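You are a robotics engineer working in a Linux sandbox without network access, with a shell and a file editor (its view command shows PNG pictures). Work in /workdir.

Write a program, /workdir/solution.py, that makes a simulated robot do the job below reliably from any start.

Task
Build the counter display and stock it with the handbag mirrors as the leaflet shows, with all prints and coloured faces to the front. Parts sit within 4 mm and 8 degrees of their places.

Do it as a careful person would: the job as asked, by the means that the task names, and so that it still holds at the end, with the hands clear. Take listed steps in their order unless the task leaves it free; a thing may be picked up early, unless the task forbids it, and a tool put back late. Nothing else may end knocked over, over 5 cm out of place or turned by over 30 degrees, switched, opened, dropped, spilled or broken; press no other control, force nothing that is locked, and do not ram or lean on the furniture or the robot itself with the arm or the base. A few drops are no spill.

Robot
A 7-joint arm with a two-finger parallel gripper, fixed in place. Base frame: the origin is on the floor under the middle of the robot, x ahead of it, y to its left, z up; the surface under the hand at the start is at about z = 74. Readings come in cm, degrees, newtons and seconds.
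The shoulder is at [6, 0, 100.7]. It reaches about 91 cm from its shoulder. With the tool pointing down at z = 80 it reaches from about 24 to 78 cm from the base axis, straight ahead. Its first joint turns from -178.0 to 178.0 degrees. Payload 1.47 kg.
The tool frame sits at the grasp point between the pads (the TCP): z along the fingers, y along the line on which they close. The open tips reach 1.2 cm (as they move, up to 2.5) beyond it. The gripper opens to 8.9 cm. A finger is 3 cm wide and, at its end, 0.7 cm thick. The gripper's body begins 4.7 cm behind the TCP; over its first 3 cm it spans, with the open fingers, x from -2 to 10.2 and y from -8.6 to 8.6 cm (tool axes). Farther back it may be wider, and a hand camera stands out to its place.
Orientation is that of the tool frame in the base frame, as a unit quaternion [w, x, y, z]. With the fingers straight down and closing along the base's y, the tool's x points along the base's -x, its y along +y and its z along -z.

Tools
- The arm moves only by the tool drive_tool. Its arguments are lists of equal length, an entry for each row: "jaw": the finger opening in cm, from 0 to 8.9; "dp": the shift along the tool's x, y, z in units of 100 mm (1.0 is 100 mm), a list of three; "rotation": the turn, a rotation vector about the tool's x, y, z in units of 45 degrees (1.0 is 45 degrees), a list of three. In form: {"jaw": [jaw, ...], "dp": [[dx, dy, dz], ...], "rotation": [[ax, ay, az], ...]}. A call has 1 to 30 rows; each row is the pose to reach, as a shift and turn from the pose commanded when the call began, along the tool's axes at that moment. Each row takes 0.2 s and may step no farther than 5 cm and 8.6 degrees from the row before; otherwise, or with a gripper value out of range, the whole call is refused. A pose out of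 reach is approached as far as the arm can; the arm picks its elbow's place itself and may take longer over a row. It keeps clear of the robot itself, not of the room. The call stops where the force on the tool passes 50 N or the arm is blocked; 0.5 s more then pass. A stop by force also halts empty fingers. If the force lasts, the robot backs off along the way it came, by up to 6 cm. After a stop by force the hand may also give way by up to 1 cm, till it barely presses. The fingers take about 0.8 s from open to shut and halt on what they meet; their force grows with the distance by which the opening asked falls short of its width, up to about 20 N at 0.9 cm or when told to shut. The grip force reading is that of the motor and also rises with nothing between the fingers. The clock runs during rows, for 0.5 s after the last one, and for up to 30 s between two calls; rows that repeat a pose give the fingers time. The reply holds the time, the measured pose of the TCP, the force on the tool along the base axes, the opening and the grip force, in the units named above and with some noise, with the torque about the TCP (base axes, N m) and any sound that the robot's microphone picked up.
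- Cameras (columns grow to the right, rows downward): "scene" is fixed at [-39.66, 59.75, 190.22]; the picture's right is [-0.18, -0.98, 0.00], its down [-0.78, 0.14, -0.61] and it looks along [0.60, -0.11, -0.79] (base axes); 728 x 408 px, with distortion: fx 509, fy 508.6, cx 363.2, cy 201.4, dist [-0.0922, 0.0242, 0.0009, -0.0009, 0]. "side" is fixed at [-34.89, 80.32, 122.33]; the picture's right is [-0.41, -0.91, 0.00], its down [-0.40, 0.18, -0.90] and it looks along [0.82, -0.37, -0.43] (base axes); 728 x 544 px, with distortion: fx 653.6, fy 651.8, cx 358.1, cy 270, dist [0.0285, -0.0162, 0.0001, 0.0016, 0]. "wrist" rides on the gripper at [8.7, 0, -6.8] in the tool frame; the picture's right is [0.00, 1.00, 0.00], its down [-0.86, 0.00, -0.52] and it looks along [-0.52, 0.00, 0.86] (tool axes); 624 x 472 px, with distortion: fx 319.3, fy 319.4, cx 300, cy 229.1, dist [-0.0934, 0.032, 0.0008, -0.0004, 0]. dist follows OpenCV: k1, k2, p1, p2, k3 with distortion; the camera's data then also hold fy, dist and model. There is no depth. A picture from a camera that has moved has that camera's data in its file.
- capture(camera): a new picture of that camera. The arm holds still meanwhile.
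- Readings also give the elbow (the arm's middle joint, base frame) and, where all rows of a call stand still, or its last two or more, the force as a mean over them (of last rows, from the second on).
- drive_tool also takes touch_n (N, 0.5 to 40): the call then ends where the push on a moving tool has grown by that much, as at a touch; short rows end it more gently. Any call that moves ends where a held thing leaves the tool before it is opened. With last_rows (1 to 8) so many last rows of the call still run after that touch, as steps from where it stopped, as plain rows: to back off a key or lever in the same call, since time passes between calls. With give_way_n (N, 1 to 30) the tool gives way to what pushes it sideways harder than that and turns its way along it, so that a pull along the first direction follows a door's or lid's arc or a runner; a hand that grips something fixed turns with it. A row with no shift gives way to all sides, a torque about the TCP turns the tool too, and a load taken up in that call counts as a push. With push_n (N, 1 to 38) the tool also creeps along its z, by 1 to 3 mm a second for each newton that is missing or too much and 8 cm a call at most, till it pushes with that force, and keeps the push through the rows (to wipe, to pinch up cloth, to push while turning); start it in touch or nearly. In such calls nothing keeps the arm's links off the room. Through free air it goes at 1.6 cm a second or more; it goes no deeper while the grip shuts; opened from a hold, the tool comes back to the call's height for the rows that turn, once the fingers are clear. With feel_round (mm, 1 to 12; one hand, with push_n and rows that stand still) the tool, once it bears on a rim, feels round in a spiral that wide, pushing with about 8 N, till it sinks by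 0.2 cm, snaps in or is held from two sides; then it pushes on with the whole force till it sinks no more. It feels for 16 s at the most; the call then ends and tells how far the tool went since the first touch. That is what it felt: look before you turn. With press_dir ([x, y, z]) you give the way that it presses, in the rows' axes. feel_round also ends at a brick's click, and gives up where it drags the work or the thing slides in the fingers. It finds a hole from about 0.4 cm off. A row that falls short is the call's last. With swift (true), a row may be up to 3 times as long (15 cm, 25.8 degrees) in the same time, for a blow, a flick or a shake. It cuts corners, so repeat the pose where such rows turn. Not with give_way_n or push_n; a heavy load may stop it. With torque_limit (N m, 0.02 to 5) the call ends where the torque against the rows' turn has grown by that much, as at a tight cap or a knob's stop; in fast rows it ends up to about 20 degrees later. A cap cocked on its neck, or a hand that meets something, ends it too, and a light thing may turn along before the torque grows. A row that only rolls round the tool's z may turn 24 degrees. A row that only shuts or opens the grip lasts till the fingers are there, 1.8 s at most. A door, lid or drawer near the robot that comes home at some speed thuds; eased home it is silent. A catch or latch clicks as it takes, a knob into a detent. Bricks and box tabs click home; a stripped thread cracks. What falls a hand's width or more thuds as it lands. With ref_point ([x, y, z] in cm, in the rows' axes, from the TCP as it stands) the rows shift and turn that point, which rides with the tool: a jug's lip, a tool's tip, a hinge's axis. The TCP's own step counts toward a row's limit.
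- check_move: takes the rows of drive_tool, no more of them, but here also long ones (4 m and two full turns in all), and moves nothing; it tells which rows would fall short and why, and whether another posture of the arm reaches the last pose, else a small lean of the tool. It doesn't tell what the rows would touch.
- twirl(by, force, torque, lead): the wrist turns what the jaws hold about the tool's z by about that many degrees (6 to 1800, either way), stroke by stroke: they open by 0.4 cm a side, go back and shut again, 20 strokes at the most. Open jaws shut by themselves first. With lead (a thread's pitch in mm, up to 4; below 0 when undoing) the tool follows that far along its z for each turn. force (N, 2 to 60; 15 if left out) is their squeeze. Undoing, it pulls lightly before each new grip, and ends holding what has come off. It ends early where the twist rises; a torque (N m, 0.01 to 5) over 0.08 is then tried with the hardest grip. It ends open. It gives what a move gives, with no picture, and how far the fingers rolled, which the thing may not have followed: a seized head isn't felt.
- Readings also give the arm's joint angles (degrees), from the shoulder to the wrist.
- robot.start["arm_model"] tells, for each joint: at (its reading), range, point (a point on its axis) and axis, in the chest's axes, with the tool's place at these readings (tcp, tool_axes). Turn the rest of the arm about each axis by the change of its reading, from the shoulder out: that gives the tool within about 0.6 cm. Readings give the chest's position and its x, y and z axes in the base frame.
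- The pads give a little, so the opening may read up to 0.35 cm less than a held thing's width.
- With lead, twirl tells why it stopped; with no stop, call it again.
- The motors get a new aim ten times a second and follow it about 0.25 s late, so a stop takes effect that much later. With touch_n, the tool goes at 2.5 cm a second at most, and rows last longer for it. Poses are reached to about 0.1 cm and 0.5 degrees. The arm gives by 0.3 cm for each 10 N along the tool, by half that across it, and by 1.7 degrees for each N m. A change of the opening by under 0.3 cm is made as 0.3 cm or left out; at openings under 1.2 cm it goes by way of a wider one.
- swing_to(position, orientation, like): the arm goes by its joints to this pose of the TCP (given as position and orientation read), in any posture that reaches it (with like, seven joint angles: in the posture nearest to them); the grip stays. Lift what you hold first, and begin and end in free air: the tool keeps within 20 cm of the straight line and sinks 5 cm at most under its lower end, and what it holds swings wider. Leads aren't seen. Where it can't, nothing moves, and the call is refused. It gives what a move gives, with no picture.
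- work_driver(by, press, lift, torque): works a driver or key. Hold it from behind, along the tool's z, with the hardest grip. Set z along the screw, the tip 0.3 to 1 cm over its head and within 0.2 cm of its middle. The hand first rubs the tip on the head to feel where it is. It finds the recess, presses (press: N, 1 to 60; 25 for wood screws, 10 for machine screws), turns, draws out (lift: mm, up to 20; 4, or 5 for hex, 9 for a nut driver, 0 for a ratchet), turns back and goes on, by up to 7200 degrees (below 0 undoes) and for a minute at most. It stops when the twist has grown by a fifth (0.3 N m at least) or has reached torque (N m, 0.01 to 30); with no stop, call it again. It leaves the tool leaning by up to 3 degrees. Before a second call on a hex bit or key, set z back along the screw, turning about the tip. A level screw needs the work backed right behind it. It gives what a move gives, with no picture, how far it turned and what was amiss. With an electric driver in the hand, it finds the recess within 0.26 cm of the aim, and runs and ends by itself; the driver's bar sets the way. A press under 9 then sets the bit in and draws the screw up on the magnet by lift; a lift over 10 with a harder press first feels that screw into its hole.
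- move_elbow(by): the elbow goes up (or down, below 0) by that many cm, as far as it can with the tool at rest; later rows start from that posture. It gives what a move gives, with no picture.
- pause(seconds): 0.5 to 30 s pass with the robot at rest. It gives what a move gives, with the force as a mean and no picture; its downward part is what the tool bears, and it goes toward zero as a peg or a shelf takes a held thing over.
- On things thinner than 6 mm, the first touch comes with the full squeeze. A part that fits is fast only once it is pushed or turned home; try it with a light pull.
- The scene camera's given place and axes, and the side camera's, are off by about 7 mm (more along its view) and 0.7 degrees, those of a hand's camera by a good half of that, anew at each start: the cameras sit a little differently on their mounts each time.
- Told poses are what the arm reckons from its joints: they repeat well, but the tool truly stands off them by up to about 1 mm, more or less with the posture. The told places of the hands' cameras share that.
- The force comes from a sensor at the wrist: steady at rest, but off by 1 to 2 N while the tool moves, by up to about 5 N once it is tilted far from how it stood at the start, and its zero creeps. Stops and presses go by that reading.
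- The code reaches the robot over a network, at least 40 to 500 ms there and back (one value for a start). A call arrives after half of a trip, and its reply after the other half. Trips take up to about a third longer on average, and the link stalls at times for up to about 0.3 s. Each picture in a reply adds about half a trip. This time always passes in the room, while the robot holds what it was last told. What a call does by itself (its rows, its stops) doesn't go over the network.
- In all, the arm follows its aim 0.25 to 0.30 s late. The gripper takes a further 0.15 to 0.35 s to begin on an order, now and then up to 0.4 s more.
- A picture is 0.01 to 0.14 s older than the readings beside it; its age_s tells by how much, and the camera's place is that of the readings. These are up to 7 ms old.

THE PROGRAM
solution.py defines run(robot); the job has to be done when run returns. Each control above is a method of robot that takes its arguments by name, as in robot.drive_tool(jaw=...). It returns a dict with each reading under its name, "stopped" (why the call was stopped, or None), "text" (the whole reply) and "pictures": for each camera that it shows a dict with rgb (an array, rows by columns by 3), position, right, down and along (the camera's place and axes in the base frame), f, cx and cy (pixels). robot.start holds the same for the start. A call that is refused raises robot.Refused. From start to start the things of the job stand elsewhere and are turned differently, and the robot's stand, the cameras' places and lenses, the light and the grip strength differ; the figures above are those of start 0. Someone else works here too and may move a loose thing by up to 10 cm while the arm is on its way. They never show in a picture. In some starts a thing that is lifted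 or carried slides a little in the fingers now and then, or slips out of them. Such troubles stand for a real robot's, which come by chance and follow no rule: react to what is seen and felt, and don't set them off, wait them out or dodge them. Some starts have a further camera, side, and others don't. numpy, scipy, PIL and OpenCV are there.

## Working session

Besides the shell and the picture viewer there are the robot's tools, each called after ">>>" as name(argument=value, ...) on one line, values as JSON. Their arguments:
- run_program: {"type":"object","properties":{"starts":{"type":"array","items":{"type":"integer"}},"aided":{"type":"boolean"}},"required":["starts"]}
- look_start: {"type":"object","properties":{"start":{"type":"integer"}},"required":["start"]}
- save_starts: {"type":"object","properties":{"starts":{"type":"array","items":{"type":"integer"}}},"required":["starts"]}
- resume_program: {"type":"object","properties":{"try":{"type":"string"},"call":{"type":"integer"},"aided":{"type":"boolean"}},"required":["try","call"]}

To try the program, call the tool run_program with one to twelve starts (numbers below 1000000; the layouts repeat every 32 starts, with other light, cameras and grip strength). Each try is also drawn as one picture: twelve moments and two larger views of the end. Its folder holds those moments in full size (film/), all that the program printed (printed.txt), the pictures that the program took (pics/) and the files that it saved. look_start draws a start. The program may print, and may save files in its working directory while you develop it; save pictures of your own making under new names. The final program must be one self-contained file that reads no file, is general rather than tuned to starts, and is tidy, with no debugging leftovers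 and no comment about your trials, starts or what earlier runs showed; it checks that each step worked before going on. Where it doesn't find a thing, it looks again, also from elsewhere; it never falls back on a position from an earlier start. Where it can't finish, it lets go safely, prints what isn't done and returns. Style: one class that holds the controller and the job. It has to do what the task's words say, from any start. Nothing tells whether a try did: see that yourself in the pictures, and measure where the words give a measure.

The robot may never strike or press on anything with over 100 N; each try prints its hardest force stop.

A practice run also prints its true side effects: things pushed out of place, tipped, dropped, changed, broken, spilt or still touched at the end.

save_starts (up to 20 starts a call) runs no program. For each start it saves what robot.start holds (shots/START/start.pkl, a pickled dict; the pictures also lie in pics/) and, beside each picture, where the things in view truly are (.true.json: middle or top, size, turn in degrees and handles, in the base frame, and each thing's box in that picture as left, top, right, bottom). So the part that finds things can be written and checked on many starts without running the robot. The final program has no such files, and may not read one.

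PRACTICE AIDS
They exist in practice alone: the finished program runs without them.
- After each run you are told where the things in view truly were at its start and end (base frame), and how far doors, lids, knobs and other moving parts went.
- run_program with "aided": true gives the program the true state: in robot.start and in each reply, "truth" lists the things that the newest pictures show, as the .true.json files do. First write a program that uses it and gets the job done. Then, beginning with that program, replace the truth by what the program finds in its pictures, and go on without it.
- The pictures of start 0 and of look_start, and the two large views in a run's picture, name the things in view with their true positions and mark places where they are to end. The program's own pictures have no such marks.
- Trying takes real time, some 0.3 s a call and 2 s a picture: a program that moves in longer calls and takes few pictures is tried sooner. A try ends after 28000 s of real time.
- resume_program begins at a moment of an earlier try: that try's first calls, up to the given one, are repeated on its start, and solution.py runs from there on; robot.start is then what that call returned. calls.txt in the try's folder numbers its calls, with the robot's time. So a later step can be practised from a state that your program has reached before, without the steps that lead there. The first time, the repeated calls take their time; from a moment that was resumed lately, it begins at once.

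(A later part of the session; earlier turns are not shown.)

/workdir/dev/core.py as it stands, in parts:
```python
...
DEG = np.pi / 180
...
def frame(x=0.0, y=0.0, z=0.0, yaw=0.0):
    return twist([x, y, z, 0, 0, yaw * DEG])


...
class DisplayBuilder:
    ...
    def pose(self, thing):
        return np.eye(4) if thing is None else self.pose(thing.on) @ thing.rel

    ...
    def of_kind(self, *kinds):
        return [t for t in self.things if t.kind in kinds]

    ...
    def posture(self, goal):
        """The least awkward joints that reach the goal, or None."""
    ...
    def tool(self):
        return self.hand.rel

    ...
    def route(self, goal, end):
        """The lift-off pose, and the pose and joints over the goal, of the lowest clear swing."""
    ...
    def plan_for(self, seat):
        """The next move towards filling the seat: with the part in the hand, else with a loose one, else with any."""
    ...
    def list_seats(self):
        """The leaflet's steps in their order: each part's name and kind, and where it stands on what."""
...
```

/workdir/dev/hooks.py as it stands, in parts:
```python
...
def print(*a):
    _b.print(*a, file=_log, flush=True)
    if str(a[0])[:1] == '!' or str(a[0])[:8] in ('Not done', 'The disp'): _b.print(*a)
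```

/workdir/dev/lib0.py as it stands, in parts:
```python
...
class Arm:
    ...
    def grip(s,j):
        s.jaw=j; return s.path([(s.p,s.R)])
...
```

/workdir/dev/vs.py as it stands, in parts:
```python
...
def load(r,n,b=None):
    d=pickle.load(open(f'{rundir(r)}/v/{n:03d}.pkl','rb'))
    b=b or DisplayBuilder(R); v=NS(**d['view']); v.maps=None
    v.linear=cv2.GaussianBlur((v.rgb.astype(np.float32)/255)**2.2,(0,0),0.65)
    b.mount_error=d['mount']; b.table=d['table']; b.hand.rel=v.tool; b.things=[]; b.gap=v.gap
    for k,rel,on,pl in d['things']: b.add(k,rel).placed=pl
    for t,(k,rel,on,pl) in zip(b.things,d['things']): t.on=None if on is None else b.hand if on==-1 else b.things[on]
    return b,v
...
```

>>> run_program(starts=[200,201,202,203,204,205], aided=true)

```text
start 200: the program ran to its end; ended at 2259 s after 1314 calls; force stops 0; side effects: none; picture: runs/024_start200/film.png
truly, at the start (base frame, cm): display base middle [38.1, 35.4, 75.0], turned 21.0 degrees; stepped side middle [28.4, 64.4, 80.4], turned -27.0 degrees; sign post middle [23.1, 66.0, 84.3], turned 153.0 degrees; stepped side middle [32.9, 62.1, 80.4], turned -27.0 degrees; sign post middle [22.4, 71.7, 84.3], turned 153.0 degrees; slotted step middle [50.0, 0.7, 74.9], turned -44.0 degrees; slotted step middle [54.4, 8.9, 74.9], turned -39.0 degrees; slotted step middle [60.9, 12.1, 74.9], turned -44.0 degrees; header sign middle [69.4, 30.4, 76.7], turned -51.0 degrees; price ticket middle [66.5, 15.9, 76.5], turned -48.0 degrees; handbag mirror middle [0.3, 49.2, 77.6], turned -45.0 degrees; handbag mirror middle [3.3, 52.2, 77.6], turned -45.0 degrees; handbag mirror middle [6.2, 55.1, 77.6], turned -45.0 degrees; handbag mirror middle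 [8.5, 46.8, 77.6], turned -45.0 degrees; handbag mirror middle [11.5, 49.8, 77.6], turned -45.0 degrees; handbag mirror middle [5.6, 43.9, 77.6], turned -45.0 degrees
truly, at the end (base frame, cm): display base middle [38.1, 35.4, 75.0], turned 21.0 degrees; stepped side middle [48.6, 39.4, 80.1], turned 21.0 degrees; sign post middle [27.3, 39.7, 84.4], turned 47.0 degrees; stepped side middle [27.7, 31.3, 80.1], turned 21.0 degrees; sign post middle [43.1, 45.9, 84.4], turned -86.0 degrees; slotted step middle [39.7, 31.5, 79.0], turned 21.0 degrees; slotted step middle [38.2, 35.4, 82.0], turned -159.0 degrees; slotted step middle [36.6, 39.3, 85.0], turned -159.0 degrees; header sign middle [35.2, 42.8, 93.9], turned 21.0 degrees; price ticket middle [41.2, 27.8, 76.8], turned 22.0 degrees; handbag mirror middle [36.7, 39.2, 87.7], turned 21.0 degrees; handbag mirror middle [39.6, 31.5, 81.7], turned 21.0 degrees; handbag mirror middle [38.2, 35.4, 84.7], turned 20.0 degrees; handbag mirror middle [42.9, 41.7, 87.7], turned 21.0 degrees; handbag mirror middle [45.9, 33.8, 81.7], turned 21.0 degrees; handbag mirror middle [44.5, 37.8, 84.7], turned 22.0 degrees
The display is built and stocked.

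start 201: the program ran to its end; ended at 2305 s after 1149 calls; force stops 0; side effects: none; picture: runs/024_start201/film.png
truly, at the start (base frame, cm): display base middle [42.0, -11.5, 75.0], turned -94.0 degrees; stepped side middle [53.1, 17.8, 80.4], turned -83.0 degrees; sign post middle [51.5, 23.2, 84.3], turned 97.0 degrees; stepped side middle [53.7, 12.9, 80.4], turned -83.0 degrees; sign post middle [55.9, 26.9, 84.3], turned 97.0 degrees; slotted step middle [25.5, -43.6, 74.9], turned -88.0 degrees; slotted step middle [33.7, -46.8, 74.9], turned -80.0 degrees; slotted step middle [45.4, -47.8, 74.9], turned -99.0 degrees; header sign middle [60.6, -10.0, 76.7], turned 82.0 degrees; price ticket middle [55.3, -46.4, 76.5], turned -79.0 degrees; handbag mirror middle [30.7, 24.8, 77.6], turned -85.0 degrees; handbag mirror middle [34.8, 25.1, 77.6], turned -85.0 degrees; handbag mirror middle [39.0, 25.5, 77.6], turned -85.0 degrees; handbag mirror middle [35.5, 17.7, 77.6], turned -85.0 degrees; handbag mirror middle [39.7, 18.0, 77.6], turned -85.0 degrees; handbag mirror middle [31.3, 17.3, 77.6], turned -85.0 degrees
truly, at the end (base frame, cm): display base middle [42.0, -11.5, 75.0], turned -94.0 degrees; stepped side middle [41.2, -22.7, 80.1], turned -94.0 degrees; sign post middle [50.6, -3.6, 84.4], turned 116.0 degrees; stepped side middle [42.9, -0.4, 80.1], turned -94.0 degrees; sign post middle [49.3, -20.6, 84.4], turned -154.0 degrees; slotted step middle [37.8, -11.2, 79.0], turned 86.0 degrees; slotted step middle [46.2, -11.9, 85.0], turned -94.0 degrees; slotted step middle [42.0, -11.6, 82.0], turned 86.0 degrees; header sign middle [59.0, -0.3, 74.7], turned 126.0 degrees; price ticket middle [33.9, -10.9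, 76.8], turned -94.0 degrees; handbag mirror middle [46.1, -11.9, 87.7], turned -94.0 degrees; handbag mirror middle [45.7, -18.6, 87.7], turned -95.0 degrees; handbag mirror middle [46.7, -5.2, 87.7], turned -95.0 degrees; handbag mirror middle [42.5, -5.0, 84.7], turned -94.0 degrees; handbag mirror middle [42.0, -11.7, 84.7], turned -95.0 degrees; handbag mirror middle [41.5, -18.3, 84.7], turned -94.0 degrees
Not done: header sign.

start 202: the program ran to its end; ended at 1946 s after 1027 calls; force stops 0; side effects: none; picture: runs/024_start202/film.png
truly, at the start (base frame, cm): display base middle [40.6, -10.6, 75.0], turned -83.0 degrees; stepped side middle [62.2, 19.1, 80.4], turned -77.0 degrees; sign post middle [60.1, 24.3, 84.3], turned 103.0 degrees; stepped side middle [63.3, 14.3, 80.4], turned -77.0 degrees; sign post middle [64.0, 28.5, 84.3], turned 103.0 degrees; slotted step middle [33.1, -41.8, 74.9], turned -86.0 degrees; slotted step middle [39.5, -41.6, 74.9], turned -92.0 degrees; slotted step middle [46.6, -42.4, 74.9], turned -96.0 degrees; header sign middle [68.5, -38.3, 76.7], turned -97.0 degrees; price ticket middle [54.7, -38.4, 76.5], turned -91.0 degrees; handbag mirror middle [36.7, 26.5, 77.6], turned -88.0 degrees; handbag mirror middle [40.9, 26.7, 77.6], turned -88.0 degrees; handbag mirror middle [45.1, 26.9, 77.6], turned -88.0 degrees; handbag mirror middle [41.2, 19.2, 77.6], turned -88.0 degrees; handbag mirror middle [45.3, 19.4, 77.6], turned -88.0 degrees; handbag mirror middle [37.0, 19.0, 77.6], turned -88.0 degrees
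truly, at the end (base frame, cm): display base middle [40.6, -10.6, 75.0], turned -83.0 degrees; stepped side middle [41.9, -21.7, 80.1], turned -83.0 degrees; sign post middle [47.5, -1.2, 84.4], turned 168.0 degrees; stepped side middle [39.3, 0.6, 80.1], turned -83.0 degrees; sign post middle [56.8, 37.4, 75.9], turned -17.0 degrees; slotted step middle [40.6, -10.5, 82.0], turned 97.0 degrees; slotted step middle [36.5, -11.0, 79.0], turned 97.0 degrees; slotted step middle [44.8, -10.0, 85.0], turned 97.0 degrees; header sign middle [68.5, -38.3, 76.7], turned -97.0 degrees; price ticket middle [32.4, -11.5, 76.8], turned -83.0 degrees; handbag mirror middle [44.9, -10.0, 87.7], turned -83.0 degrees; handbag mirror middle [45.7, -16.7, 87.7], turned -83.0 degrees; handbag mirror middle [44.0, -3.4, 87.7], turned -83.0 degrees; handbag mirror middle [39.9, -3.8, 84.7], turned -84.0 degrees; handbag mirror middle [40.6, -10.6, 84.7], turned -83.0 degrees; handbag mirror middle [41.4, -17.1, 84.7], turned -84.0 degrees
Not done: right post, header sign.

start 203: the program ran to its end; ended at 2671 s after 1303 calls; force stops 0; side effects: none; picture: runs/024_start203/film.png
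truly, at the start (base frame, cm): display base middle [45.2, 34.7, 75.0], turned -110.0 degrees; stepped side middle [31.5, 61.5, 80.4], turned -41.0 degrees; sign post middle [26.7, 64.3, 84.3], turned 139.0 degrees; stepped side middle [35.2, 58.2, 80.4], turned -41.0 degrees; sign post middle [27.4, 70.0, 84.3], turned 139.0 degrees; slotted step middle [58.8, -2.1, 74.9], turned -43.0 degrees; slotted step middle [62.7, 3.2, 74.9], turned -43.0 degrees; slotted step middle [67.5, 11.1, 74.9], turned -48.0 degrees; header sign middle [78.9, 26.9, 76.7], turned -56.0 degrees; price ticket middle [74.7, 14.8, 76.5], turned -45.0 degrees; handbag mirror middle [9.2, 49.5, 77.6], turned -43.0 degrees; handbag mirror middle [12.1, 52.5, 77.6], turned -43.0 degrees; handbag mirror middle [14.9, 55.6, 77.6], turned -43.0 degrees; handbag mirror middle [17.6, 47.5, 77.6], turned -43.0 degrees; handbag mirror middle [20.4, 50.5, 77.6], turned -43.0 degrees; handbag mirror middle [14.7, 44.4, 77.6], turned -43.0 degrees
truly, at the end (base frame, cm): display base middle [45.2, 34.7, 75.0], turned -110.0 degrees; stepped side middle [41.5, 24.2, 80.1], turned -110.0 degrees; sign post middle [55.7, 39.9, 84.4], turned 133.0 degrees; stepped side middle [49.2, 45.2, 80.1], turned -110.0 degrees; sign post middle [49.8, 24.0, 84.4], turned -180.0 degrees; slotted step middle [41.4, 36.1, 79.0], turned -110.0 degrees; slotted step middle [45.4, 34.7, 82.0], turned -110.0 degrees; slotted step middle [49.3, 33.3, 85.0], turned 70.0 degrees; header sign middle [52.8, 32.0, 93.9], turned -110.0 degrees; price ticket middle [37.5, 37.5, 76.8], turned -110.0 degrees; handbag mirror middle [49.4, 33.3, 87.7], turned -110.0 degrees; handbag mirror middle [47.1, 27.1, 87.7], turned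 -110.0 degrees; handbag mirror middle [51.7, 39.7, 87.7], turned -110.0 degrees; handbag mirror middle [47.8, 41.1, 84.7], turned -110.0 degrees; handbag mirror middle [45.4, 34.8, 84.7], turned -110.0 degrees; handbag mirror middle [43.2, 28.5, 84.7], turned -110.0 degrees
The display is built and stocked.

start 204: the program ran to its end; ended at 2048 s after 1168 calls; force stops 0; side effects: none; picture: runs/024_start204/film.png
truly, at the start (base frame, cm): display base middle [48.5, 2.2, 75.0], turned 163.0 degrees; stepped side middle [62.1, 30.6, 80.4], turned -82.0 degrees; sign post middle [60.4, 35.9, 84.3], turned 98.0 degrees; stepped side middle [62.9, 25.6, 80.4], turned -82.0 degrees; sign post middle [64.7, 39.8, 84.3], turned 98.0 degrees; slotted step middle [30.7, -33.5, 74.9], turned -89.0 degrees; slotted step middle [40.5, -31.0, 74.9], turned -89.0 degrees; slotted step middle [46.8, -29.3, 74.9], turned -90.0 degrees; header sign middle [58.7, -32.6, 77.2], turned -93.0 degrees; price ticket middle [54.0, -32.4, 76.5], turned -93.0 degrees; handbag mirror middle [36.4, 38.3, 77.6], turned -98.0 degrees; handbag mirror middle [40.6, 37.7, 77.6], turned -98.0 degrees; handbag mirror middle [44.7, 37.1, 77.6], turned -98.0 degrees; handbag mirror middle [39.5, 30.3, 77.6], turned -98.0 degrees; handbag mirror middle [43.7, 29.6, 77.6], turned -98.0 degrees; handbag mirror middle [35.3, 30.9, 77.6], turned -98.0 degrees
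truly, at the end (base frame, cm): display base middle [48.5, 2.2, 75.0], turned 163.0 degrees; stepped side middle [37.8, 5.5, 80.1], turned 163.0 degrees; sign post middle [54.2, -7.9, 84.4], turned 43.0 degrees; stepped side middle [59.2, -1.1, 80.1], turned 163.0 degrees; sign post middle [38.0, -2.9, 84.4], turned 110.0 degrees; slotted step middle [48.6, 2.2, 82.0], turned -17.0 degrees; slotted step middle [49.8, 6.2, 79.0], turned -17.0 degrees; slotted step middle [47.3, -1.8, 85.0], turned 163.0 degrees; header sign middle [46.1, -5.4, 93.9], turned 163.0 degrees; price ticket middle [50.9, 10.0, 76.8], turned 163.0 degrees; handbag mirror middle [56.2, 4.3, 81.7], turned 163.0 degrees; handbag mirror middle [40.9, 0.2, 87.7], turned 163.0 degrees; handbag mirror middle [53.8, -3.7, 87.7], turned 163.0 degrees; handbag mirror middle [55.0, 0.2, 84.7], turned 163.0 degrees; handbag mirror middle [48.6, 2.3, 84.7], turned 163.0 degrees; handbag mirror middle [47.3, -1.7, 87.7], turned 163.0 degrees
The display is built and stocked.

start 205: the program ran to its end; ended at 4477 s after 1844 calls; force stops 0; side effects: none; picture: runs/024_start205/film.png
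truly, at the start (base frame, cm): display base middle [52.8, -11.0, 75.0], turned -6.0 degrees; stepped side middle [61.4, 14.9, 80.4], turned -94.0 degrees; sign post middle [60.8, 20.4, 84.3], turned 86.0 degrees; stepped side middle [61.0, 9.9, 80.4], turned -94.0 degrees; sign post middle [65.8, 23.3, 84.3], turned 86.0 degrees; slotted step middle [31.1, -36.5, 74.9], turned 94.0 degrees; slotted step middle [38.3, -48.7, 74.9], turned -86.0 degrees; slotted step middle [46.1, -39.6, 74.9], turned -86.0 degrees; header sign middle [67.8, -41.2, 76.7], turned -106.0 degrees; price ticket middle [54.5, -44.2, 76.5], turned -86.0 degrees; handbag mirror middle [31.2, 23.4, 77.6], turned -84.0 degrees; handbag mirror middle [35.3, 23.8, 77.6], turned -84.0 degrees; handbag mirror middle [39.5, 24.3, 77.6], turned -84.0 degrees; handbag mirror middle [36.2, 16.4, 77.6], turned -84.0 degrees; handbag mirror middle [40.3, 16.8, 77.6], turned -84.0 degrees; handbag mirror middle [32.0, 15.9, 77.6], turned -84.0 degrees
truly, at the end (base frame, cm): display base middle [52.8, -11.1, 75.0], turned -6.0 degrees; stepped side middle [64.0, -12.2, 80.1], turned -6.0 degrees; sign post middle [62.1, -4.0, 84.4], turned 140.0 degrees; stepped side middle [41.7, -9.8, 80.1], turned -6.0 degrees; sign post middle [45.2, -2.2, 84.4], turned -169.0 degrees; slotted step middle [52.5, -15.2, 79.0], turned 174.0 degrees; slotted step middle [52.9, -11.0, 82.0], turned -6.0 degrees; slotted step middle [53.4, -6.9, 85.0], turned -6.0 degrees; header sign middle [53.8, -3.1, 93.9], turned -6.0 degrees; price ticket middle [52.0, -19.2, 76.8], turned -6.0 degrees; handbag mirror middle [53.5, -6.9, 87.7], turned -6.0 degrees; handbag mirror middle [60.1, -7.5, 87.7], turned -6.0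 degrees; handbag mirror middle [46.8, -6.2, 87.7], turned -7.0 degrees; handbag mirror middle [46.4, -10.2, 84.7], turned -6.0 degrees; handbag mirror middle [53.0, -11.0, 84.7], turned -6.0 degrees; handbag mirror middle [59.6, -11.7, 84.7], turned -7.0 degrees
The display is built and stocked.
```

```bash
cd /workdir; python3 dev/st.py 24 | awk '{ if (length($0) > 105 || /^##/) print substr($0,1,900) }'; grep -c DROP runs/024_*/log.txt; grep -h "REFUSED" runs/024_*/log.txt | cut -c1-220 | head
```

```text
## 024_start200
   blutop >seat c1 w3.4g0 DROP:rise F(v170 0.71 0.1 90:90) >slot 0 c16 w3.4g4 <arm cannot swing that way.> >slot 0 c16 w3.4g4 <arm cannot swing that way.> >slot 8 c16 w3.4g4 <arm cannot swing that way.> >seat c1 w3.4g0
   blumid >slot 7 c17 w3.4g4 <arm cannot swing that way.> >slot 7 c17 w3.4g4 <arm cannot swing that way.> >slot 0 c18 w3.4g4 <arm did not arrive (None).> >slot 8 c18 w3.4g4 <arm cannot swing that way.> >seat c1 w3.4g0 DROP:rise F(v187 0.73 8.6 0:3) >seat c1 w3.4g0
   blubot >slot 2 c18 w3.4g4 <arm cannot swing that way.> >slot 4 c18 w3.4g4 <arm cannot swing that way.> >slot 7 c18 w3.4g4 <arm cannot swing that way.> >slot 2 c20 w3.4g4 <arm did not arrive (None).> >slot 8 c20 w3.4g4 <arm cannot swing that way.> >slot 2 c20 w3.4g4 <arm did not arrive (None).> >slot 4 c20 w3.4g4 <arm cannot swing that way.> >slot 7 c20 w3.4g4 <arm cannot swing that way.> >spot 2 c20 w5.7g3 <arm cannot swing that way.> >spot 2 c21 w5.7g4 <arm cannot swing that way.> >spot 2 c21 w5.7g4 <arm cannot swing that way.> >spot 1 c21 w5.7g4 <arm did not arrive (None).> >slot 2 c22 w3.4g4 <arm did not arrive (None).> >slot 8 c22 w3.4g4 <arm cannot swing that way.>
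   blubot >spot 3 c22 w5.7g5 <arm cannot swing that way.> >slot 0 c22 w3.4g4 <arm did not arrive (None).> >spot 2 c22 w5.7g5 <arm cannot swing that way.> >slot 0 c22 w3.4g4 <arm cannot swing that way.> >slot 6 c22 w3.4g4 <arm cannot swing that way.> >spot 1 c22 w5.7g3 <arm cannot swing that way.> >spot 0 c23 w5.7g4 <arm cannot swing that way.> >spot 1 c23 w5.7g4 <arm cannot swing that way.> >spot 2 c23 w5.7g4 <arm cannot swing that way.> >spot 3 c23 w5.7g4 >seat c0 w3.4g0
## 024_start201
   botste >seat c1 w3.6g0 <arm did not arrive (None).> >seat c1 w3.6g0 <arm did not arrive (None).> >seat c1 w3.6g0 <arm did not arrive (None).> >seat c1 w3.6g0 <arm did not arrive (None).> >seat c1 w3.6g0 <arm did not arrive (None).> >seat c1 w3.6g0 <arm did not arrive (None).> >seat c1 w3.6g0 <arm did not arrive (None).> >seat c1 w3.6g0 <arm did not arrive (None).> >seat c1 w3.6g0 <arm did not arrive (None).> >seat c1 w3.6g0 <arm did not arrive (None).> >seat c1 w3.6g0 <arm did not arrive (None).> >seat c1 w3.6g0 <arm did not arrive (None).> >seat c1 w3.6g0 <arm did not arrive (None).> >seat c1 w3.6g0 <arm did not arrive (None).>
   midste >seat c1 w3.6g0 <arm did not arrive (None).> >seat c1 w3.6g0 <arm did not arrive (None).> >seat c1 w3.6g0 <arm did not arrive (None).> >seat c1 w3.6g0 <arm did not arrive (None).> >seat c1 w3.6g0 <arm did not arrive (None).> >seat c1 w3.6g0 <arm did not arrive (None).> >seat c1 w3.6g0 <arm did not arrive (None).> >seat c1 w3.6g0 <arm did not arrive (None).> >seat c1 w3.6g0 <arm did not arrive (None).> >seat c1 w3.6g0 <arm did not arrive (None).> >seat c2 w3.6g1 <arm did not arrive (None).> >seat c2 w3.6g1 <arm did not arrive (None).> >seat c2 w3.6g1 <arm did not arrive (None).> >seat c2 w3.6g1 <arm did not arrive (None).>
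   topste >seat c2 w3.6g1 <arm did not arrive (None).> >seat c2 w3.6g1 <arm did not arrive (None).> >seat c2 w3.6g1 <arm did not arrive (None).> >seat c2 w3.6g1 <arm did not arrive (None).> >seat c2 w3.6g1 <arm did not arrive (None).> >seat c2 w3.6g1 <arm did not arrive (None).> >seat c2 w3.6g1 <arm did not arrive (None).> >seat c2 w3.6g1 <arm did not arrive (None).> >seat c2 w3.6g1 <arm did not arrive (None).> >seat c2 w3.6g1 <arm did not arrive (None).> >seat c2 w3.6g1 <arm did not arrive (None).> >seat c2 w3.6g1 <arm did not arrive (None).> >seat c2 w3.6g1 <arm did not arrive (None).> >seat c2 w3.6g1 <arm did not arrive (None).>
   botste >seat c2 w3.6g1 <arm did not arrive (None).> >seat c2 w3.6g1 <arm did not arrive (None).> >seat c2 w3.6g1 <arm did not arrive (None).> >seat c2 w3.6g1 <arm did not arrive (None).> >seat c2 w3.6g1 <arm did not arrive (None).> >seat c2 w3.6g1 <arm did not arrive (None).> >seat c2 w3.6g0 <arm did not arrive (None).> >seat c2 w3.6g0 <arm did not arrive (None).> >seat c2 w3.6g0 <arm did not arrive (None).> >seat c2 w3.6g0 <arm did not arrive (None).> >seat c2 w3.6g0 <arm did not arrive (None).> >seat c2 w3.6g0 <arm did not arrive (None).> >seat c2 w3.6g1 <arm did not arrive (None).> >seat c2 w3.6g1 <arm did not arrive (None).>
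   midste >seat c2 w3.6g0 <arm did not arrive (None).> >seat c2 w3.6g0 <arm did not arrive (None).> >seat c2 w3.6g0 <arm did not arrive (None).> >seat c2 w3.6g0 <arm did not arrive (None).> >seat c2 w3.6g0 <arm did not arrive (None).> >seat c3 w3.6g0 <arm did not arrive (None).> >seat c3 w3.6g0 <arm did not arrive (None).> >seat c3 w3.6g0 <arm did not arrive (None).> >seat c2 w3.6g1 <arm did not arrive (None).> >seat c2 w3.6g1 <arm did not arrive (None).> >seat c2 w3.6g1 <arm did not arrive (None).> >seat c2 w3.6g1 <arm did not arrive (None).> >seat c3 w3.6g0 <arm did not arrive (None).> >seat c3 w3.6g0 <arm did not arrive (None).>
   topste >seat c3 w3.6g0 <arm did not arrive (None).> >seat c3 w3.6g0 <arm did not arrive (None).> >seat c3 w3.6g0 <arm did not arrive (None).> >seat c3 w3.6g0 <arm did not arrive (None).> >seat c2 w3.6g1 <arm did not arrive (None).> >seat c2 w3.6g1 <arm did not arrive (None).> >seat c2 w3.6g1 <arm did not arrive (None).> >seat c2 w3.6g1 <arm did not arrive (None).> >seat c3 w3.6g0 <arm did not arrive (None).> >seat c3 w3.6g0 <arm did not arrive (None).> >seat c2 w3.6g1 <arm did not arrive (None).> >seat c2 w3.6g1 <arm did not arrive (None).> >seat c3 w3.6g0 <arm did not arrive (None).> >seat c3 w3.6g0 <arm did not arrive (None).>
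   lefpos >seat c0 w1.4g0 <arm did not arrive (None).> >seat c0 w1.4g0 <arm did not arrive (None).> >seat c0 w1.4g0 <arm did not arrive (None).> >seat c0 w1.4g0 <arm did not arrive (None).> >seat c0 w1.4g0 <arm did not arrive (None).> >seat c0 w1.4g0 <arm did not arrive (None).> >seat c0 w1.4g0 <arm did not arrive (None).> >seat c0 w1.4g0 <arm did not arrive (None).> >seat c0 w1.4g0 <arm did not arrive (None).> >seat c0 w1.4g0 <arm did not arrive (None).> >seat c0 w1.4g0 <arm did not arrive (None).> >seat c0 w1.4g0 <arm did not arrive (None).> >seat c0 w1.4g0 <arm did not arrive (None).> >seat c0 w1.4g0 <arm did not arrive (None).>
   rigpos >seat c0 w1.4g0 <arm did not arrive (None).> >seat c0 w1.4g0 <arm did not arrive (None).> >seat c0 w1.4g0 <arm did not arrive (None).> >seat c0 w1.4g0 <arm did not arrive (None).> >seat c0 w1.4g0 <arm did not arrive (None).> >seat c1 w1.4g0 <arm did not arrive (None).> >seat c1 w1.4g0 <arm did not arrive (None).> >seat c1 w1.4g0 <arm did not arrive (None).> >seat c1 w1.4g0 <arm did not arrive (None).> >seat c1 w1.4g0 <arm did not arrive (None).> >seat c1 w1.4g0 <arm did not arrive (None).> >seat c1 w1.4g0 <arm did not arrive (None).> >seat c1 w1.4g0 <arm did not arrive (None).> >seat c1 w1.4g0 <arm did not arrive (None).>
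   lefpos >seat c1 w1.4g0 <arm did not arrive (None).> >seat c1 w1.4g0 <arm did not arrive (None).> >seat c1 w1.4g0 <arm did not arrive (None).> >seat c2 w1.4g0 <arm did not arrive (None).> >seat c2 w1.4g0 <arm did not arrive (None).> >seat c2 w1.4g0 <arm did not arrive (None).> >seat c2 w1.4g0 <arm did not arrive (None).> >seat c2 w1.4g0 <arm did not arrive (None).> >seat c2 w1.4g0 <arm did not arrive (None).> >seat c2 w1.4g0 <arm did not arrive (None).> >seat c2 w1.4g0 <arm did not arrive (None).> >seat c2 w1.4g0 <arm did not arrive (None).> >seat c2 w1.4g0 <arm did not arrive (None).> >seat c2 w1.4g0 <arm did not arrive (None).>
   rigpos >seat c2 w1.4g0 <arm did not arrive (None).> >seat c2 w1.4g0 <arm did not arrive (None).> >seat c2 w1.4g0 <arm did not arrive (None).> >seat c2 w1.4g0 <arm did not arrive (None).> >seat c2 w1.4g0 <arm did not arrive (None).> >seat c2 w1.4g0 <arm did not arrive (None).> >seat c2 w1.4g0 <arm did not arrive (None).> >seat c2 w1.4g0 <arm did not arrive (None).> >seat c2 w1.4g0 <arm did not arrive (None).> >seat c2 w1.4g0 <arm did not arrive (None).> >seat c2 w1.4g0 <arm did not arrive (None).> >seat c2 w1.4g0 <arm did not arrive (None).> >seat c2 w1.4g0 <arm did not arrive (None).> >seat c2 w1.4g0 <arm did not arrive (None).>
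   pritic >seat c1 w0.4g0 <arm did not arrive (None).> >seat c1 w0.4g0 <arm did not arrive (None).> >seat c2 w0.4g0 <arm did not arrive (None).> >seat c2 w0.4g0 <arm did not arrive (None).> >seat c3 w0.4g0 <arm did not arrive (None).> >seat c3 w0.4g0 <arm did not arrive (None).> >seat c4 w0.4g0 <arm did not arrive (None).> >seat c4 w0.4g0 <arm did not arrive (None).> >seat c4 w0.4g0 <arm did not arrive (None).> >seat c4 w0.4g0 <arm did not arrive (None).> >seat c4 w8.0g4
   heasig >seat c0 w0.5g0 DROP:swing F(v87 0.85 0.1 90:90) nudge header [0.0, 8.0, 0.0] from [58.8, -9.2, 75.7] tilt 0 <header had to be slid into open.> F(v95 0.88 0.1 90:90) nudge header [-0.6, 2.4, 0.0] from [59.3, -2.6, 74.7] tilt 20 <header had to be slid into open.> F(v103 0.87 0.1 90:90) nudge header [0.6, -2.4, 0.0] from [58.7, -0.4, 74.7] tilt 20 <header had to be slid into open.> F(v111 0.83 0.1 90:90) nudge header [-0.6, 2.4, 0.0] from [59.5, -2.7, 74.7] tilt 20 <header had to be slid into open.> F(v119 0.85 0.1 90:90) <there is no way to bring a header.>
## 024_start202
   topste >seat c1 w3.6g0 DROP:lift F(v43 0.88 0.2 0:0) >seat c1 w3.6g0 <step is not where it was.> F(v53 0.89 0.2 0:0) >seat c1 w3.6g0
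   lefpos >seat c0 w1.4g0 DROP:rise F(v70 0.53 0.1 99:100) F(v78 0.50 3.0 99:81) F(v88 0.53 48.6 99:90) >seat c0 w1.4g0 DROP:rise F(v97 0.79 0.1 0:0) >seat c0 w1.4g0
## 024_start203
   lefpos >seat c0 w1.4g0 DROP:rise F(v72 0.57 0.9 90:89) F(v78 0.59 0.9 90:89) F(v86 0.61 1.0 90:91) >spot 0 c18 w1.4g2 <post was missed by fingers.> F(v92 0.59 1.0 90:96) F(v97 0.58 0.5 90:90) F(v105 0.61 1.2 90:97) >spot 1 c19 w1.4g2 <post was missed by fingers.> F(v111 0.52 0.9 90:90) F(v117 0.56 0.7 90:92) F(v125 0.54 1.3 90:90) >spot 0 c18 w1.4g2 >seat c7 w1.4g2 [3 tries]
   pinbot >seat c1 w3.4g0 DROP:swing F(v294 0.68 5.4 0:88) >spot 0 c26 w6.0g5 <pink was missed by fingers.> F(v304 0.71 4.8 0:87) >spot 1 c29 w6.0g5 <pink was missed by fingers.> F(v314 0.68 4.8 0:90) >spot 0 c31 w6.0g5 >seat c13 w3.4g6
## 024_start204
   pritic >seat c3 w0.4g0 DROP:lift F(v102 0.87 0.1 0:1) >seat c3 w0.4g0 [15 tries] <ticket does not go in.> >slot 0 c10 w0.4g0 >seat c3 w0.4g0 [10 tries]
   blubot >seat c1 w3.4g0 DROP:swing F(v243 0.64 10.0 0:101) >spot 2 c28 w5.7g3 >slot 2 c16 w3.4g4 <blue slipped out of fingers.> F(v262 0.55 18.6 0:13) >seat c1 w3.4g0
## 024_start205
   lefpos >seat c0 w1.4g0 DROP:swing F(v58 0.52 2.9 90:90) F(v66 0.51 0.1 90:90) F(v76 0.50 0.1 90:90) >seat c8 w1.4g4 [15 tries] <post does not go in.> >slot 2 c15 w1.4g4 [15 tries] <post does not go in.> >seat c17 w1.4g4 [15 tries] <post does not go in.> >spot 1 c20 w1.4g4 >seat c0 w1.4g0 DROP:lift F(v140 0.74 0.1 0:0) >seat c0 w1.4g0
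   yelbot >seat c1 w3.4g0 DROP:swing F(v246 0.33 17.5 0:1) <The yellow is not to be found.> F(v254 0.00 5.2 0:0) F(v262 0.00 17.6 0:0) F(v271 0.37 17.7 0:1) <The yellow is not to be found.> F(v283 0.46 17.6 0:8) F(v291 0.52 17.9 0:9) >seat c1 w3.4g0 <yellow is not where it was.> F(v300 0.34 18.3 0:12) F(v308 0.35 18.3 0:11) F(v318 0.31 17.6 0:0) <The yellow is not to be found.> F(v330 0.00 17.6 0:0) F(v339 0.00 5.2 0:0) <The yellow is not to be found.> F(v347 0.48 17.6 0:6) >seat c1 w3.4g0 <yellow is not where it was.> F(v360 0.33 17.7 0:4) F(v370 0.31 17.5 0:4) <The yellow is not to be found.> F(v378 0.00 5.2 0:0) F(v386 0.00 17.6 0:0) F(v395 0.00 5.2 0:0) <The yellow is not to be found.> F(v403 0.49 17.5 0:7) F(v411 0.36 18.0 0:3) F(v419 0.81 6.3 0:171) >seat c1 w3.4g0 <yellow is not where it was.> F(v432 0.74 5.0 0:37) >slot 0 c15 w3.4g4 >seat c1 w3.4g0
runs/024_start200/log.txt:12
runs/024_start201/log.txt:4
runs/024_start202/log.txt:10
runs/024_start203/log.txt:10
runs/024_start204/log.txt:9
runs/024_start205/log.txt:5
   swing REFUSED it found no way there; nothing moved [82.0, 4.0, 24.0, 129.0, -37.0, 51.0, -21.0] [116.0, 1.0, -0.0, 140.0, -69.0, 45.0, 123.0] [1.0, 46.0, 89.0] [-3.0, 45.0, 88.0]
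   swing REFUSED it found no way there; nothing moved [86.0, 2.0, 25.0, 134.0, -54.0, 48.0, 51.0] [116.0, 1.0, -0.0, 140.0, -69.0, 45.0, 123.0] [-0.0, 46.0, 89.0] [-3.0, 45.0, 88.0]
   swing REFUSED it found no way there; nothing moved [87.0, 1.0, 26.0, 137.0, -62.0, 47.0, 87.0] [116.0, 1.0, -0.0, 140.0, -69.0, 45.0, 123.0] [-2.0, 45.0, 88.0] [-3.0, 45.0, 88.0]
   swing REFUSED it found no way there; nothing moved [87.0, 1.0, 26.0, 137.0, -62.0, 47.0, 87.0] [113.0, 1.0, 2.0, 139.0, -65.0, 46.0, 105.0] [-2.0, 45.0, 88.0] [-3.0, 45.0, 88.0]
   swing REFUSED it found no way there; nothing moved [87.0, 1.0, 26.0, 137.0, -62.0, 47.0, 87.0] [111.0, 1.0, 3.0, 138.0, -63.0, 46.0, 96.0] [-2.0, 45.0, 88.0] [-2.0, 45.0, 88.0]
   swing REFUSED it found no way there; nothing moved [87.0, 2.0, 26.0, 137.0, -62.0, 47.0, 87.0] [125.0, 12.0, -3.0, 140.0, -84.0, 52.0, 145.0] [-2.0, 45.0, 88.0] [-4.0, 44.0, 82.0]
   swing REFUSED it found no way there; nothing moved [87.0, 2.0, 26.0, 137.0, -62.0, 47.0, 87.0] [106.0, 7.0, 12.0, 139.0, -73.0, 49.0, 116.0] [-2.0, 45.0, 88.0] [-3.0, 44.0, 85.0]
   swing REFUSED it found no way there; nothing moved [87.0, 2.0, 26.0, 137.0, -62.0, 47.0, 87.0] [97.0, 4.0, 19.0, 138.0, -67.0, 48.0, 102.0] [-2.0, 45.0, 88.0] [-2.0, 45.0, 87.0]
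   swing REFUSED it found no way there; nothing moved [87.0, 2.0, 26.0, 137.0, -62.0, 47.0, 87.0] [92.0, 3.0, 23.0, 138.0, -65.0, 47.0, 94.0] [-2.0, 45.0, 88.0] [-2.0, 45.0, 87.0]
   swing REFUSED it found no way there; nothing moved [88.0, 2.0, 27.0, 138.0, -63.0, 47.0, 91.0] [92.0, 3.0, 23.0, 138.0, -65.0, 47.0, 94.0] [-2.0, 45.0, 88.0] [-2.0, 45.0, 87.0]
```

```bash
cd /workdir; f=runs/024_start201/log.txt; n=$(grep -n -m1 "did not arrive" $f | cut -d: -f1); sed -n "$((n-14)),$((n+6))p" $f | cut -c1-230; echo; f=runs/024_start200/log.txt; n=$(grep -n -m1 "did not arrive" $f | cut -d: -f1); sed -n "$((n-4)),$((n+1))p" $f | cut -c1-230
```

```text
     TRUTH v38 stepped side off(tool axes) [ 0.08 -0.05  0.01] dz 0.08 tilt 1 vs 0 yaw 0 gap 0.82
   fit base+1 v[38] share 0.98 n 80 d [0.03, -0.02, 0.02, -0.0, 0.0, -0.02] sd [0.03, 0.02, 0.03, 0.12, 0.13, 0.14] 0.3s
   fit side*+0 v[38] share 0.85 n 133 d [-0.0, 0.0, 0.0, -0.05, -0.06, -0.04] sd [0.01, 0.01, 0.01, 0.07, 0.15, 0.08] 0.1s
   fit side*+0 v[38] share 0.85 n 133 d [-0.01, 0.0, -0.58, -0.07, -0.37, 0.0] sd [0.0, 0.01, 0.02, 0.08, 0.24, 0.07] 0.1s
   fit side*+0 v[38] share 0.85 n 133 d [-0.01, 0.0, -0.01, -0.06, -0.54, -0.05] sd [0.01, 0.01, 0.02, 0.07, 0.24, 0.08] 0.1s
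     glide 0.5 {'touch_n': 8} err [-0.0, -0.03, -0.01, 0.08, -0.27, -0.21] F [ 0.   0.4 -0.6]
   reply t 299.4 stopped in row 19: the force on the tool changed by as much as was ask []
     glide 0.1 {'touch_n': 5} err [-0.0, -0.01, 0.73, -0.1, -0.67, -0.2] F [-0.2  0.4  0.9]
     seated [0.01, 0.02, -0.05, 0.69, -0.09, -0.14]
   fit base+2 v[39] share 0.87 n 395 d [-0.02, 0.02, -0.01, -0.01, 0.02, 0.13] sd [0.01, 0.01, 0.02, 0.06, 0.08, 0.05] 0.2s
   fit side+0 v[39] share 0.86 n 205 d [0.0, 0.01, 0.01, 0.24, -0.08, 0.08] sd [0.01, 0.03, 0.02, 0.25, 0.1, 0.07] 0.0s

== bottom step t 303.2
 plan step -> bottom step cost 0.87 pinch [0.0, 0.0, 1.0] w 3.6 gcost 0.0 look [-1.  0. -0.] z [ 0.  0. -1.] worldz [ 0.  0. -1.] -> [-0. -0. -1.] open 5.2 0.1s
Bottom step: the arm did not arrive (None).
 plan step -> bottom step cost 0.95 pinch [0.0, 0.0, 1.0] w 3.6 gcost 0.0 look [ 1. -0. -0.] z [-0.  0. -1.] worldz [ 0.  0. -1.] -> [ 0.  0. -1.] open 5.2 0.1s
Bottom step: the arm did not arrive (None).
 plan step -> bottom step cost 0.98 pinch [0.0, 0.0, 1.0] w 3.6 gcost 0.0 look [-1.  0. -0.] z [ 0.  0. -1.] worldz [ 0.  0. -1.] -> [-0. -0. -1.] open 5.2 0.2s
Bottom step: the arm did not arrive (None).
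 plan step -> bottom step cost 0.89 pinch [0.0, 0.0, 1.0] w 3.6 gcost 0.0 look [ 1. -0. -0.] z [-0.  0. -1.] worldz [ 0.  0. -1.] -> [ 0.  0. -1.] open 5.2 0.1s
Bottom step: the arm did not arrive (None).

   swing REFUSED it found no way there; nothing moved [97.0, -3.0, 17.0, 127.0, -60.0, 75.0, 127.0] [99.0, -2.0, 16.0, 128.0, -62.0, 75.0, 129.0] [6.0, 46.0, 101.0] [6.0, 46.0, 100.0]
   swing REFUSED it found no way there; nothing moved [97.0, -3.0, 17.0, 127.0, -60.0, 75.0, 127.0] [98.0, -2.0, 16.0, 127.0, -61.0, 75.0, 128.0] [6.0, 46.0, 101.0] [6.0, 46.0, 101.0]
Blue mirror of the middle row: the arm cannot swing that way.
 plan blue -> slot 0 cost 17.99 pinch [0.0, 0.25, 4.6] w 3.4 gcost 3.5 look [-0.    0.71 -0.71] z [ 0.   -0.71 -0.71] worldz [ 0.48  0.52 -0.71] -> [-0.5  -0.5  -0.71] open 4.6 1.5s
Blue mirror of the middle row: the arm did not arrive (None).
 plan blue -> slot 8 cost 18.01 pinch [0.0, 0.25, 4.6] w 3.4 gcost 3.5 look [-0.   -0.71  0.71] z [-0.   -0.71 -0.71] worldz [ 0.48  0.52 -0.71] -> [-0.5  -0.5  -0.71] open 4.6 1.5s
```

```bash
cd /workdir; grep -n "^1[0-9][0-9] " runs/024_start201/calls.txt | awk '$2>298 && $2<330' | head -30 | tr '\n' ';'; echo; cd dev; cat > t_r2.py <<'E'
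from vs import *
b,v=load('24_201',39); b.joints=b.posture(b.tool); b.aim=b.tool; print(b.tool.round(2),(b.joints/DEG).round())
b.base=b.things[0]; b.area=np.array([t.rel[:2,3] for t in b.things if t.on is None]); b.list_seats()
for s,p in zip(b.seats,b.of_kind('side')): s.part=p
for s,p in zip(b.seats,sorted(b.of_kind('side'),key=lambda p:p.rel[0,3])): s.part=p
m=b.plan_for(b.seats[2]); g=m.start.pose@m.grip.tool@frame(z=-7); end=b.posture(g); print(g[:3,3],(end/DEG).round())
start,over,last=b.route(g,end); print(start[:3,3].round(1),over[:3,3].round(1),(last/DEG).round())
E
python3 t_r2.py
```

```text
142:142 299.4 s drive_tool;143:143 300.9 s drive_tool;144:144 303.2 s drive_tool;145:145 303.4 s capture;146:146 305.2 s drive_tool;147:147 306.8 s drive_tool;148:148 307.9 s drive_tool;149:149 309.1 s drive_tool;150:150 310.4 s drive_tool;151:151 311.5 s drive_tool;152:152 312.7 s drive_tool;153:153 313.9 s drive_tool;154:154 315.1 s drive_tool;155:155 316.3 s drive_tool;156:156 317.6 s drive_tool;157:157 318.8 s drive_tool;158:158 320.1 s drive_tool;159:159 321.2 s drive_tool;160:160 322.6 s drive_tool;161:161 323.7 s drive_tool;162:162 325.1 s drive_tool;163:163 326.2 s drive_tool;164:164 327.7 s drive_tool;165:165 328.8 s drive_tool;
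[[ 1.800e-01 -7.000e-02  9.800e-01  3.176e+01]
 [-2.000e-02 -1.000e+00 -6.000e-02 -2.202e+01]
 [ 9.800e-01 -1.000e-02 -1.800e-01  8.063e+01]
 [ 0.000e+00  0.000e+00  0.000e+00  1.000e+00]] [  -3.   50.  -64.  167.  125.  123. -165.]
[ 25.46777994 -43.69961705  83.8487761 ] [-66.  12.   0. 125.   0.  43.  22.]
[ 22.6 -14.2 104. ] [ 25.5 -43.7 104. ] [-66.  -0.   0. 105.   0.  75.  22.]
```

```bash
cd /workdir; ls runs/024_start200/film | head -20; python3 - <<'E'
import cv2,numpy as np,glob
a=cv2.imread('/workdir/start0/pics/000_scene.png'); b=cv2.imread('/workdir/start0/pics/000_side.png')
F=sorted(glob.glob('/workdir/runs/024_start200/film/*')); c=cv2.imread(F[6]); print(c.shape)
h=544; cv2.imwrite('/workdir/tmp/a.png',np.hstack([b,cv2.resize(c,(c.shape[1]*h//c.shape[0],h))]))
E
```

```text
00_0s.png
01_64s.png
02_118s.png
03_215s.png
04_352s.png
05_555s.png
06_761s.png
07_995s.png
08_1233s.png
09_1516s.png
10_1871s.png
11_2259s.png
(400, 640, 3)
```

View /workdir/tmp/a.png

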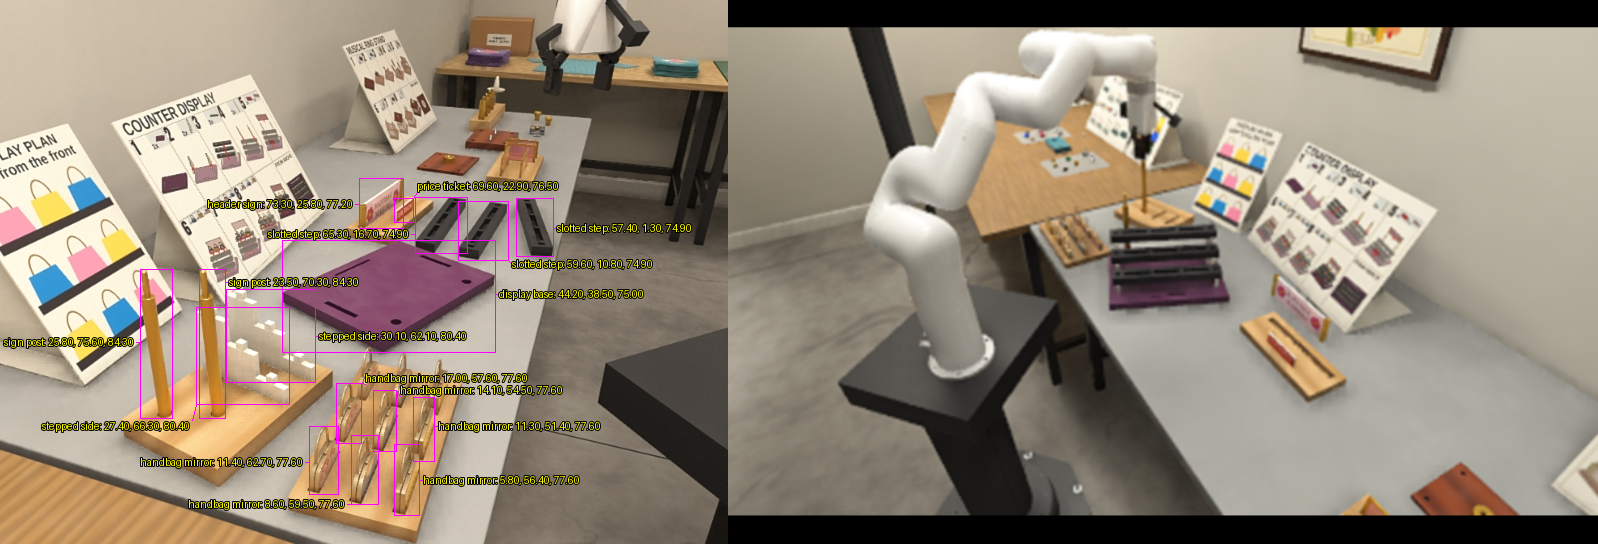

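```bash
cd /workdir; python3 - <<'E'
import cv2,numpy as np,glob,pickle
I=[]
for s in (0,8,11,9,12,13):
    d=pickle.load(open(f'shots/{s}/start.pkl','rb')); p=d['pictures']['scene']; print(s,np.round(p['position']),np.round(d['pictures']['side']['position']) if 'side' in d['pictures'] else None,d['chest position'])
    I.append(cv2.resize(np.asarray(p['rgb'])[...,::-1],None,fx=.75,fy=.75,interpolation=cv2.INTER_AREA))
cv2.imwrite('tmp/a.png',np.vstack([np.hstack(I[:3]),np.hstack(I[3:])]))
E
```

```text
0 [-40.  60. 190.] [-35.  80. 122.] [0.0, 0.01, 100.7]
8 [ 63. -31. 160.] [  62. -125.  155.] [0.0, 0.01, 100.71]
11 [-15.  64. 154.] [  70. -135.  117.] [-0.0, 0.0, 100.71]
9 [ -4.  56. 138.] [ -8. -89. 131.] [0.01, -0.03, 100.7]
12 [ 14. -45. 169.] [  9. -84. 121.] [0.02, 0.01, 100.71]
13 [ 25.  57. 156.] [ -30. -126.  120.] [-0.01, 0.01, 100.71]
```

View /workdir/tmp/a.png

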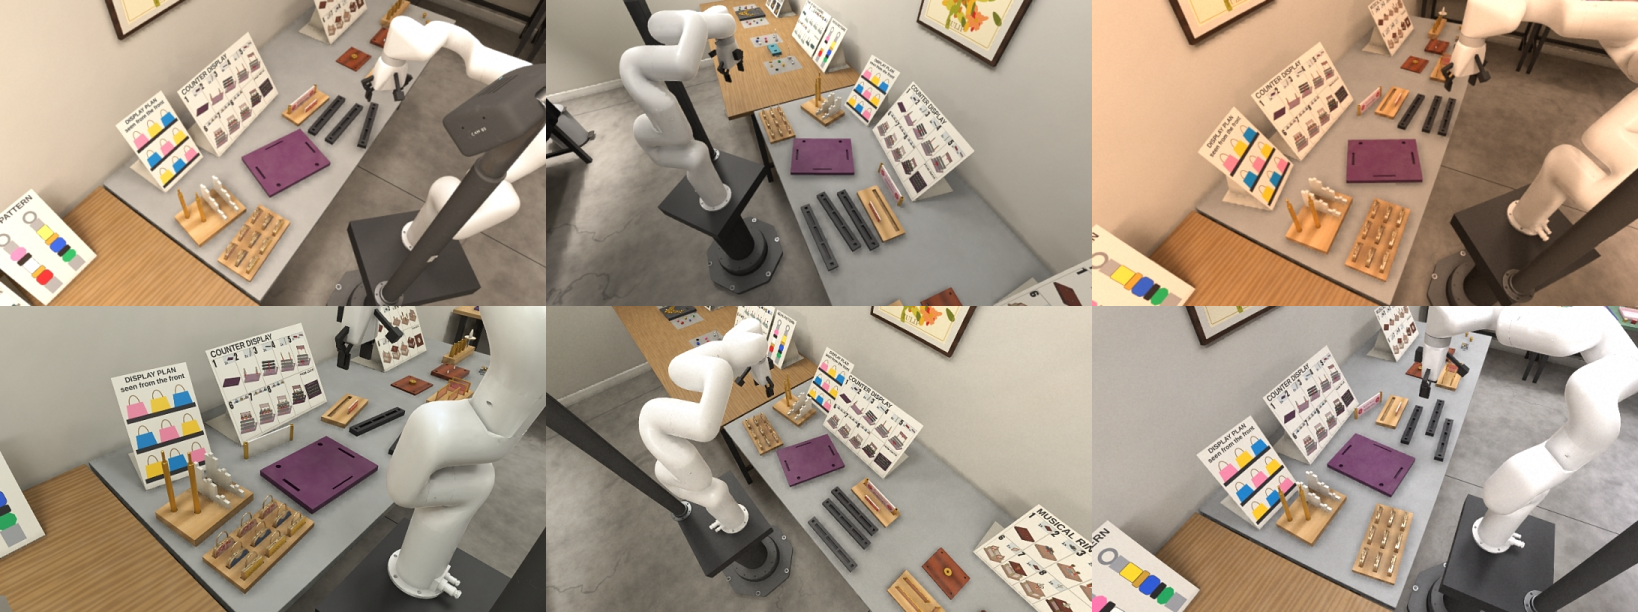

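```bash
cd /workdir; python3 - <<'E'
import numpy as np,pickle
for s,(u,v) in ((0,(381,291)),(8,(716-546,156)),(12,(686-546,510-306)),(11,(1523-1092,283))):
    d=pickle.load(open(f'shots/{s}/start.pkl','rb')); p=d['pictures']['scene']
    x,y=(u/.75-p['cx'])/p['f'],(v/.75-p['cy'])/p['f']; r=np.array(p['right'])*x+np.array(p['down'])*y+p['along']; o=np.array(p['position'])
    print(s,[(o+r*(z-o[2])/r[2]).round(1).tolist() for z in (74,76)])
print(d['arm_model']['point'][:2])
E
grep -h "REFUSED" runs/02[34]_*/log.txt | sed 's/.*moved//' | awk '{print}' | sort | uniq | shuf -n 14 --random-source=solution.py; grep -c REFUSED runs/024_*/log.txt
```

```text
0 [[-9.4, 21.2, 74.0], [-9.9, 21.8, 76.0]]
8 [[-6.5, 18.2, 74.0], [-4.8, 17.1, 76.0]]
12 [[-5.6, 17.9, 74.0], [-5.2, 16.6, 76.0]]
11 [[-8.3, 15.4, 74.0], [-8.5, 16.6, 76.0]]
[[6.0, 0.0, 0.0], [6.0, 0.0, 0.0]]
 [82.0, 4.0, 5.0, 110.0, -45.0, 80.0, 123.0] [126.0, -7.0, 1.0, 140.0, -81.0, 69.0, 129.0] [25.0, 45.0, 103.0] [-3.0, 45.0, 100.0]
 [87.0, 1.0, 26.0, 137.0, -62.0, 47.0, 87.0] [116.0, 1.0, -0.0, 140.0, -69.0, 45.0, 123.0] [-2.0, 45.0, 88.0] [-3.0, 45.0, 88.0]
 [97.0, -3.0, 17.0, 127.0, -60.0, 75.0, 127.0] [99.0, -2.0, 16.0, 128.0, -62.0, 75.0, 129.0] [6.0, 46.0, 101.0] [6.0, 46.0, 100.0]
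 [88.0, 2.0, 27.0, 138.0, -63.0, 47.0, 91.0] [91.0, 2.0, 24.0, 138.0, -64.0, 47.0, 93.0] [-2.0, 45.0, 88.0] [-2.0, 45.0, 88.0]
 [108.0, -12.0, 7.0, 134.0, -58.0, 63.0, 116.0] [117.0, -12.0, 3.0, 136.0, -62.0, 62.0, 115.0] [3.0, 45.0, 101.0] [-1.0, 45.0, 101.0]
 [174.0, -3.0, -57.0, 135.0, -74.0, 70.0, 132.0] [173.0, -3.0, -55.0, 135.0, -74.0, 69.0, 132.0] [3.0, 46.0, 96.0] [3.0, 46.0, 96.0]
 [174.0, -3.0, -57.0, 135.0, -74.0, 70.0, 132.0] [161.0, 0.0, -43.0, 136.0, -77.0, 65.0, 134.0] [3.0, 46.0, 96.0] [2.0, 47.0, 95.0]
 [91.0, -2.0, 16.0, 125.0, -63.0, 74.0, 126.0] [126.0, -7.0, 1.0, 140.0, -81.0, 69.0, 129.0] [12.0, 47.0, 102.0] [-3.0, 45.0, 100.0]
 [97.0, -3.0, 17.0, 127.0, -60.0, 75.0, 127.0] [116.0, 7.0, 7.0, 133.0, -74.0, 72.0, 141.0] [6.0, 46.0, 101.0] [1.0, 46.0, 92.0]
 [174.0, -3.0, -57.0, 135.0, -74.0, 70.0, 132.0] [155.0, 7.0, -30.0, 137.0, -80.0, 69.0, 143.0] [3.0, 46.0, 96.0] [-1.0, 46.0, 93.0]
 [87.0, 2.0, 27.0, 138.0, -64.0, 47.0, 82.0] [91.0, 2.0, 23.0, 138.0, -64.0, 47.0, 72.0] [-2.0, 45.0, 88.0] [-2.0, 45.0, 88.0]
 [-18.0, -44.0, 3.0, 142.0, 3.0, 41.0, -2.0] [-70.0, -49.0, -0.0, 145.0, 0.0, 43.0, -0.0] [45.0, -10.0, 115.0] [19.0, -36.0, 114.0]
 [106.0, -2.0, 9.0, 140.0, -67.0, 50.0, 119.0] [118.0, 8.0, 3.0, 139.0, -79.0, 58.0, 137.0] [-1.0, 45.0, 90.0] [-2.0, 45.0, 86.0]
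 [174.0, -3.0, -57.0, 135.0, -74.0, 70.0, 132.0] [147.0, 4.0, -30.0, 137.0, -80.0, 60.0, 137.0] [3.0, 46.0, 96.0] [1.0, 47.0, 92.0]
runs/024_start200/log.txt:140
runs/024_start201/log.txt:0
runs/024_start202/log.txt:0
runs/024_start203/log.txt:0
runs/024_start204/log.txt:0
runs/024_start205/log.txt:7
```

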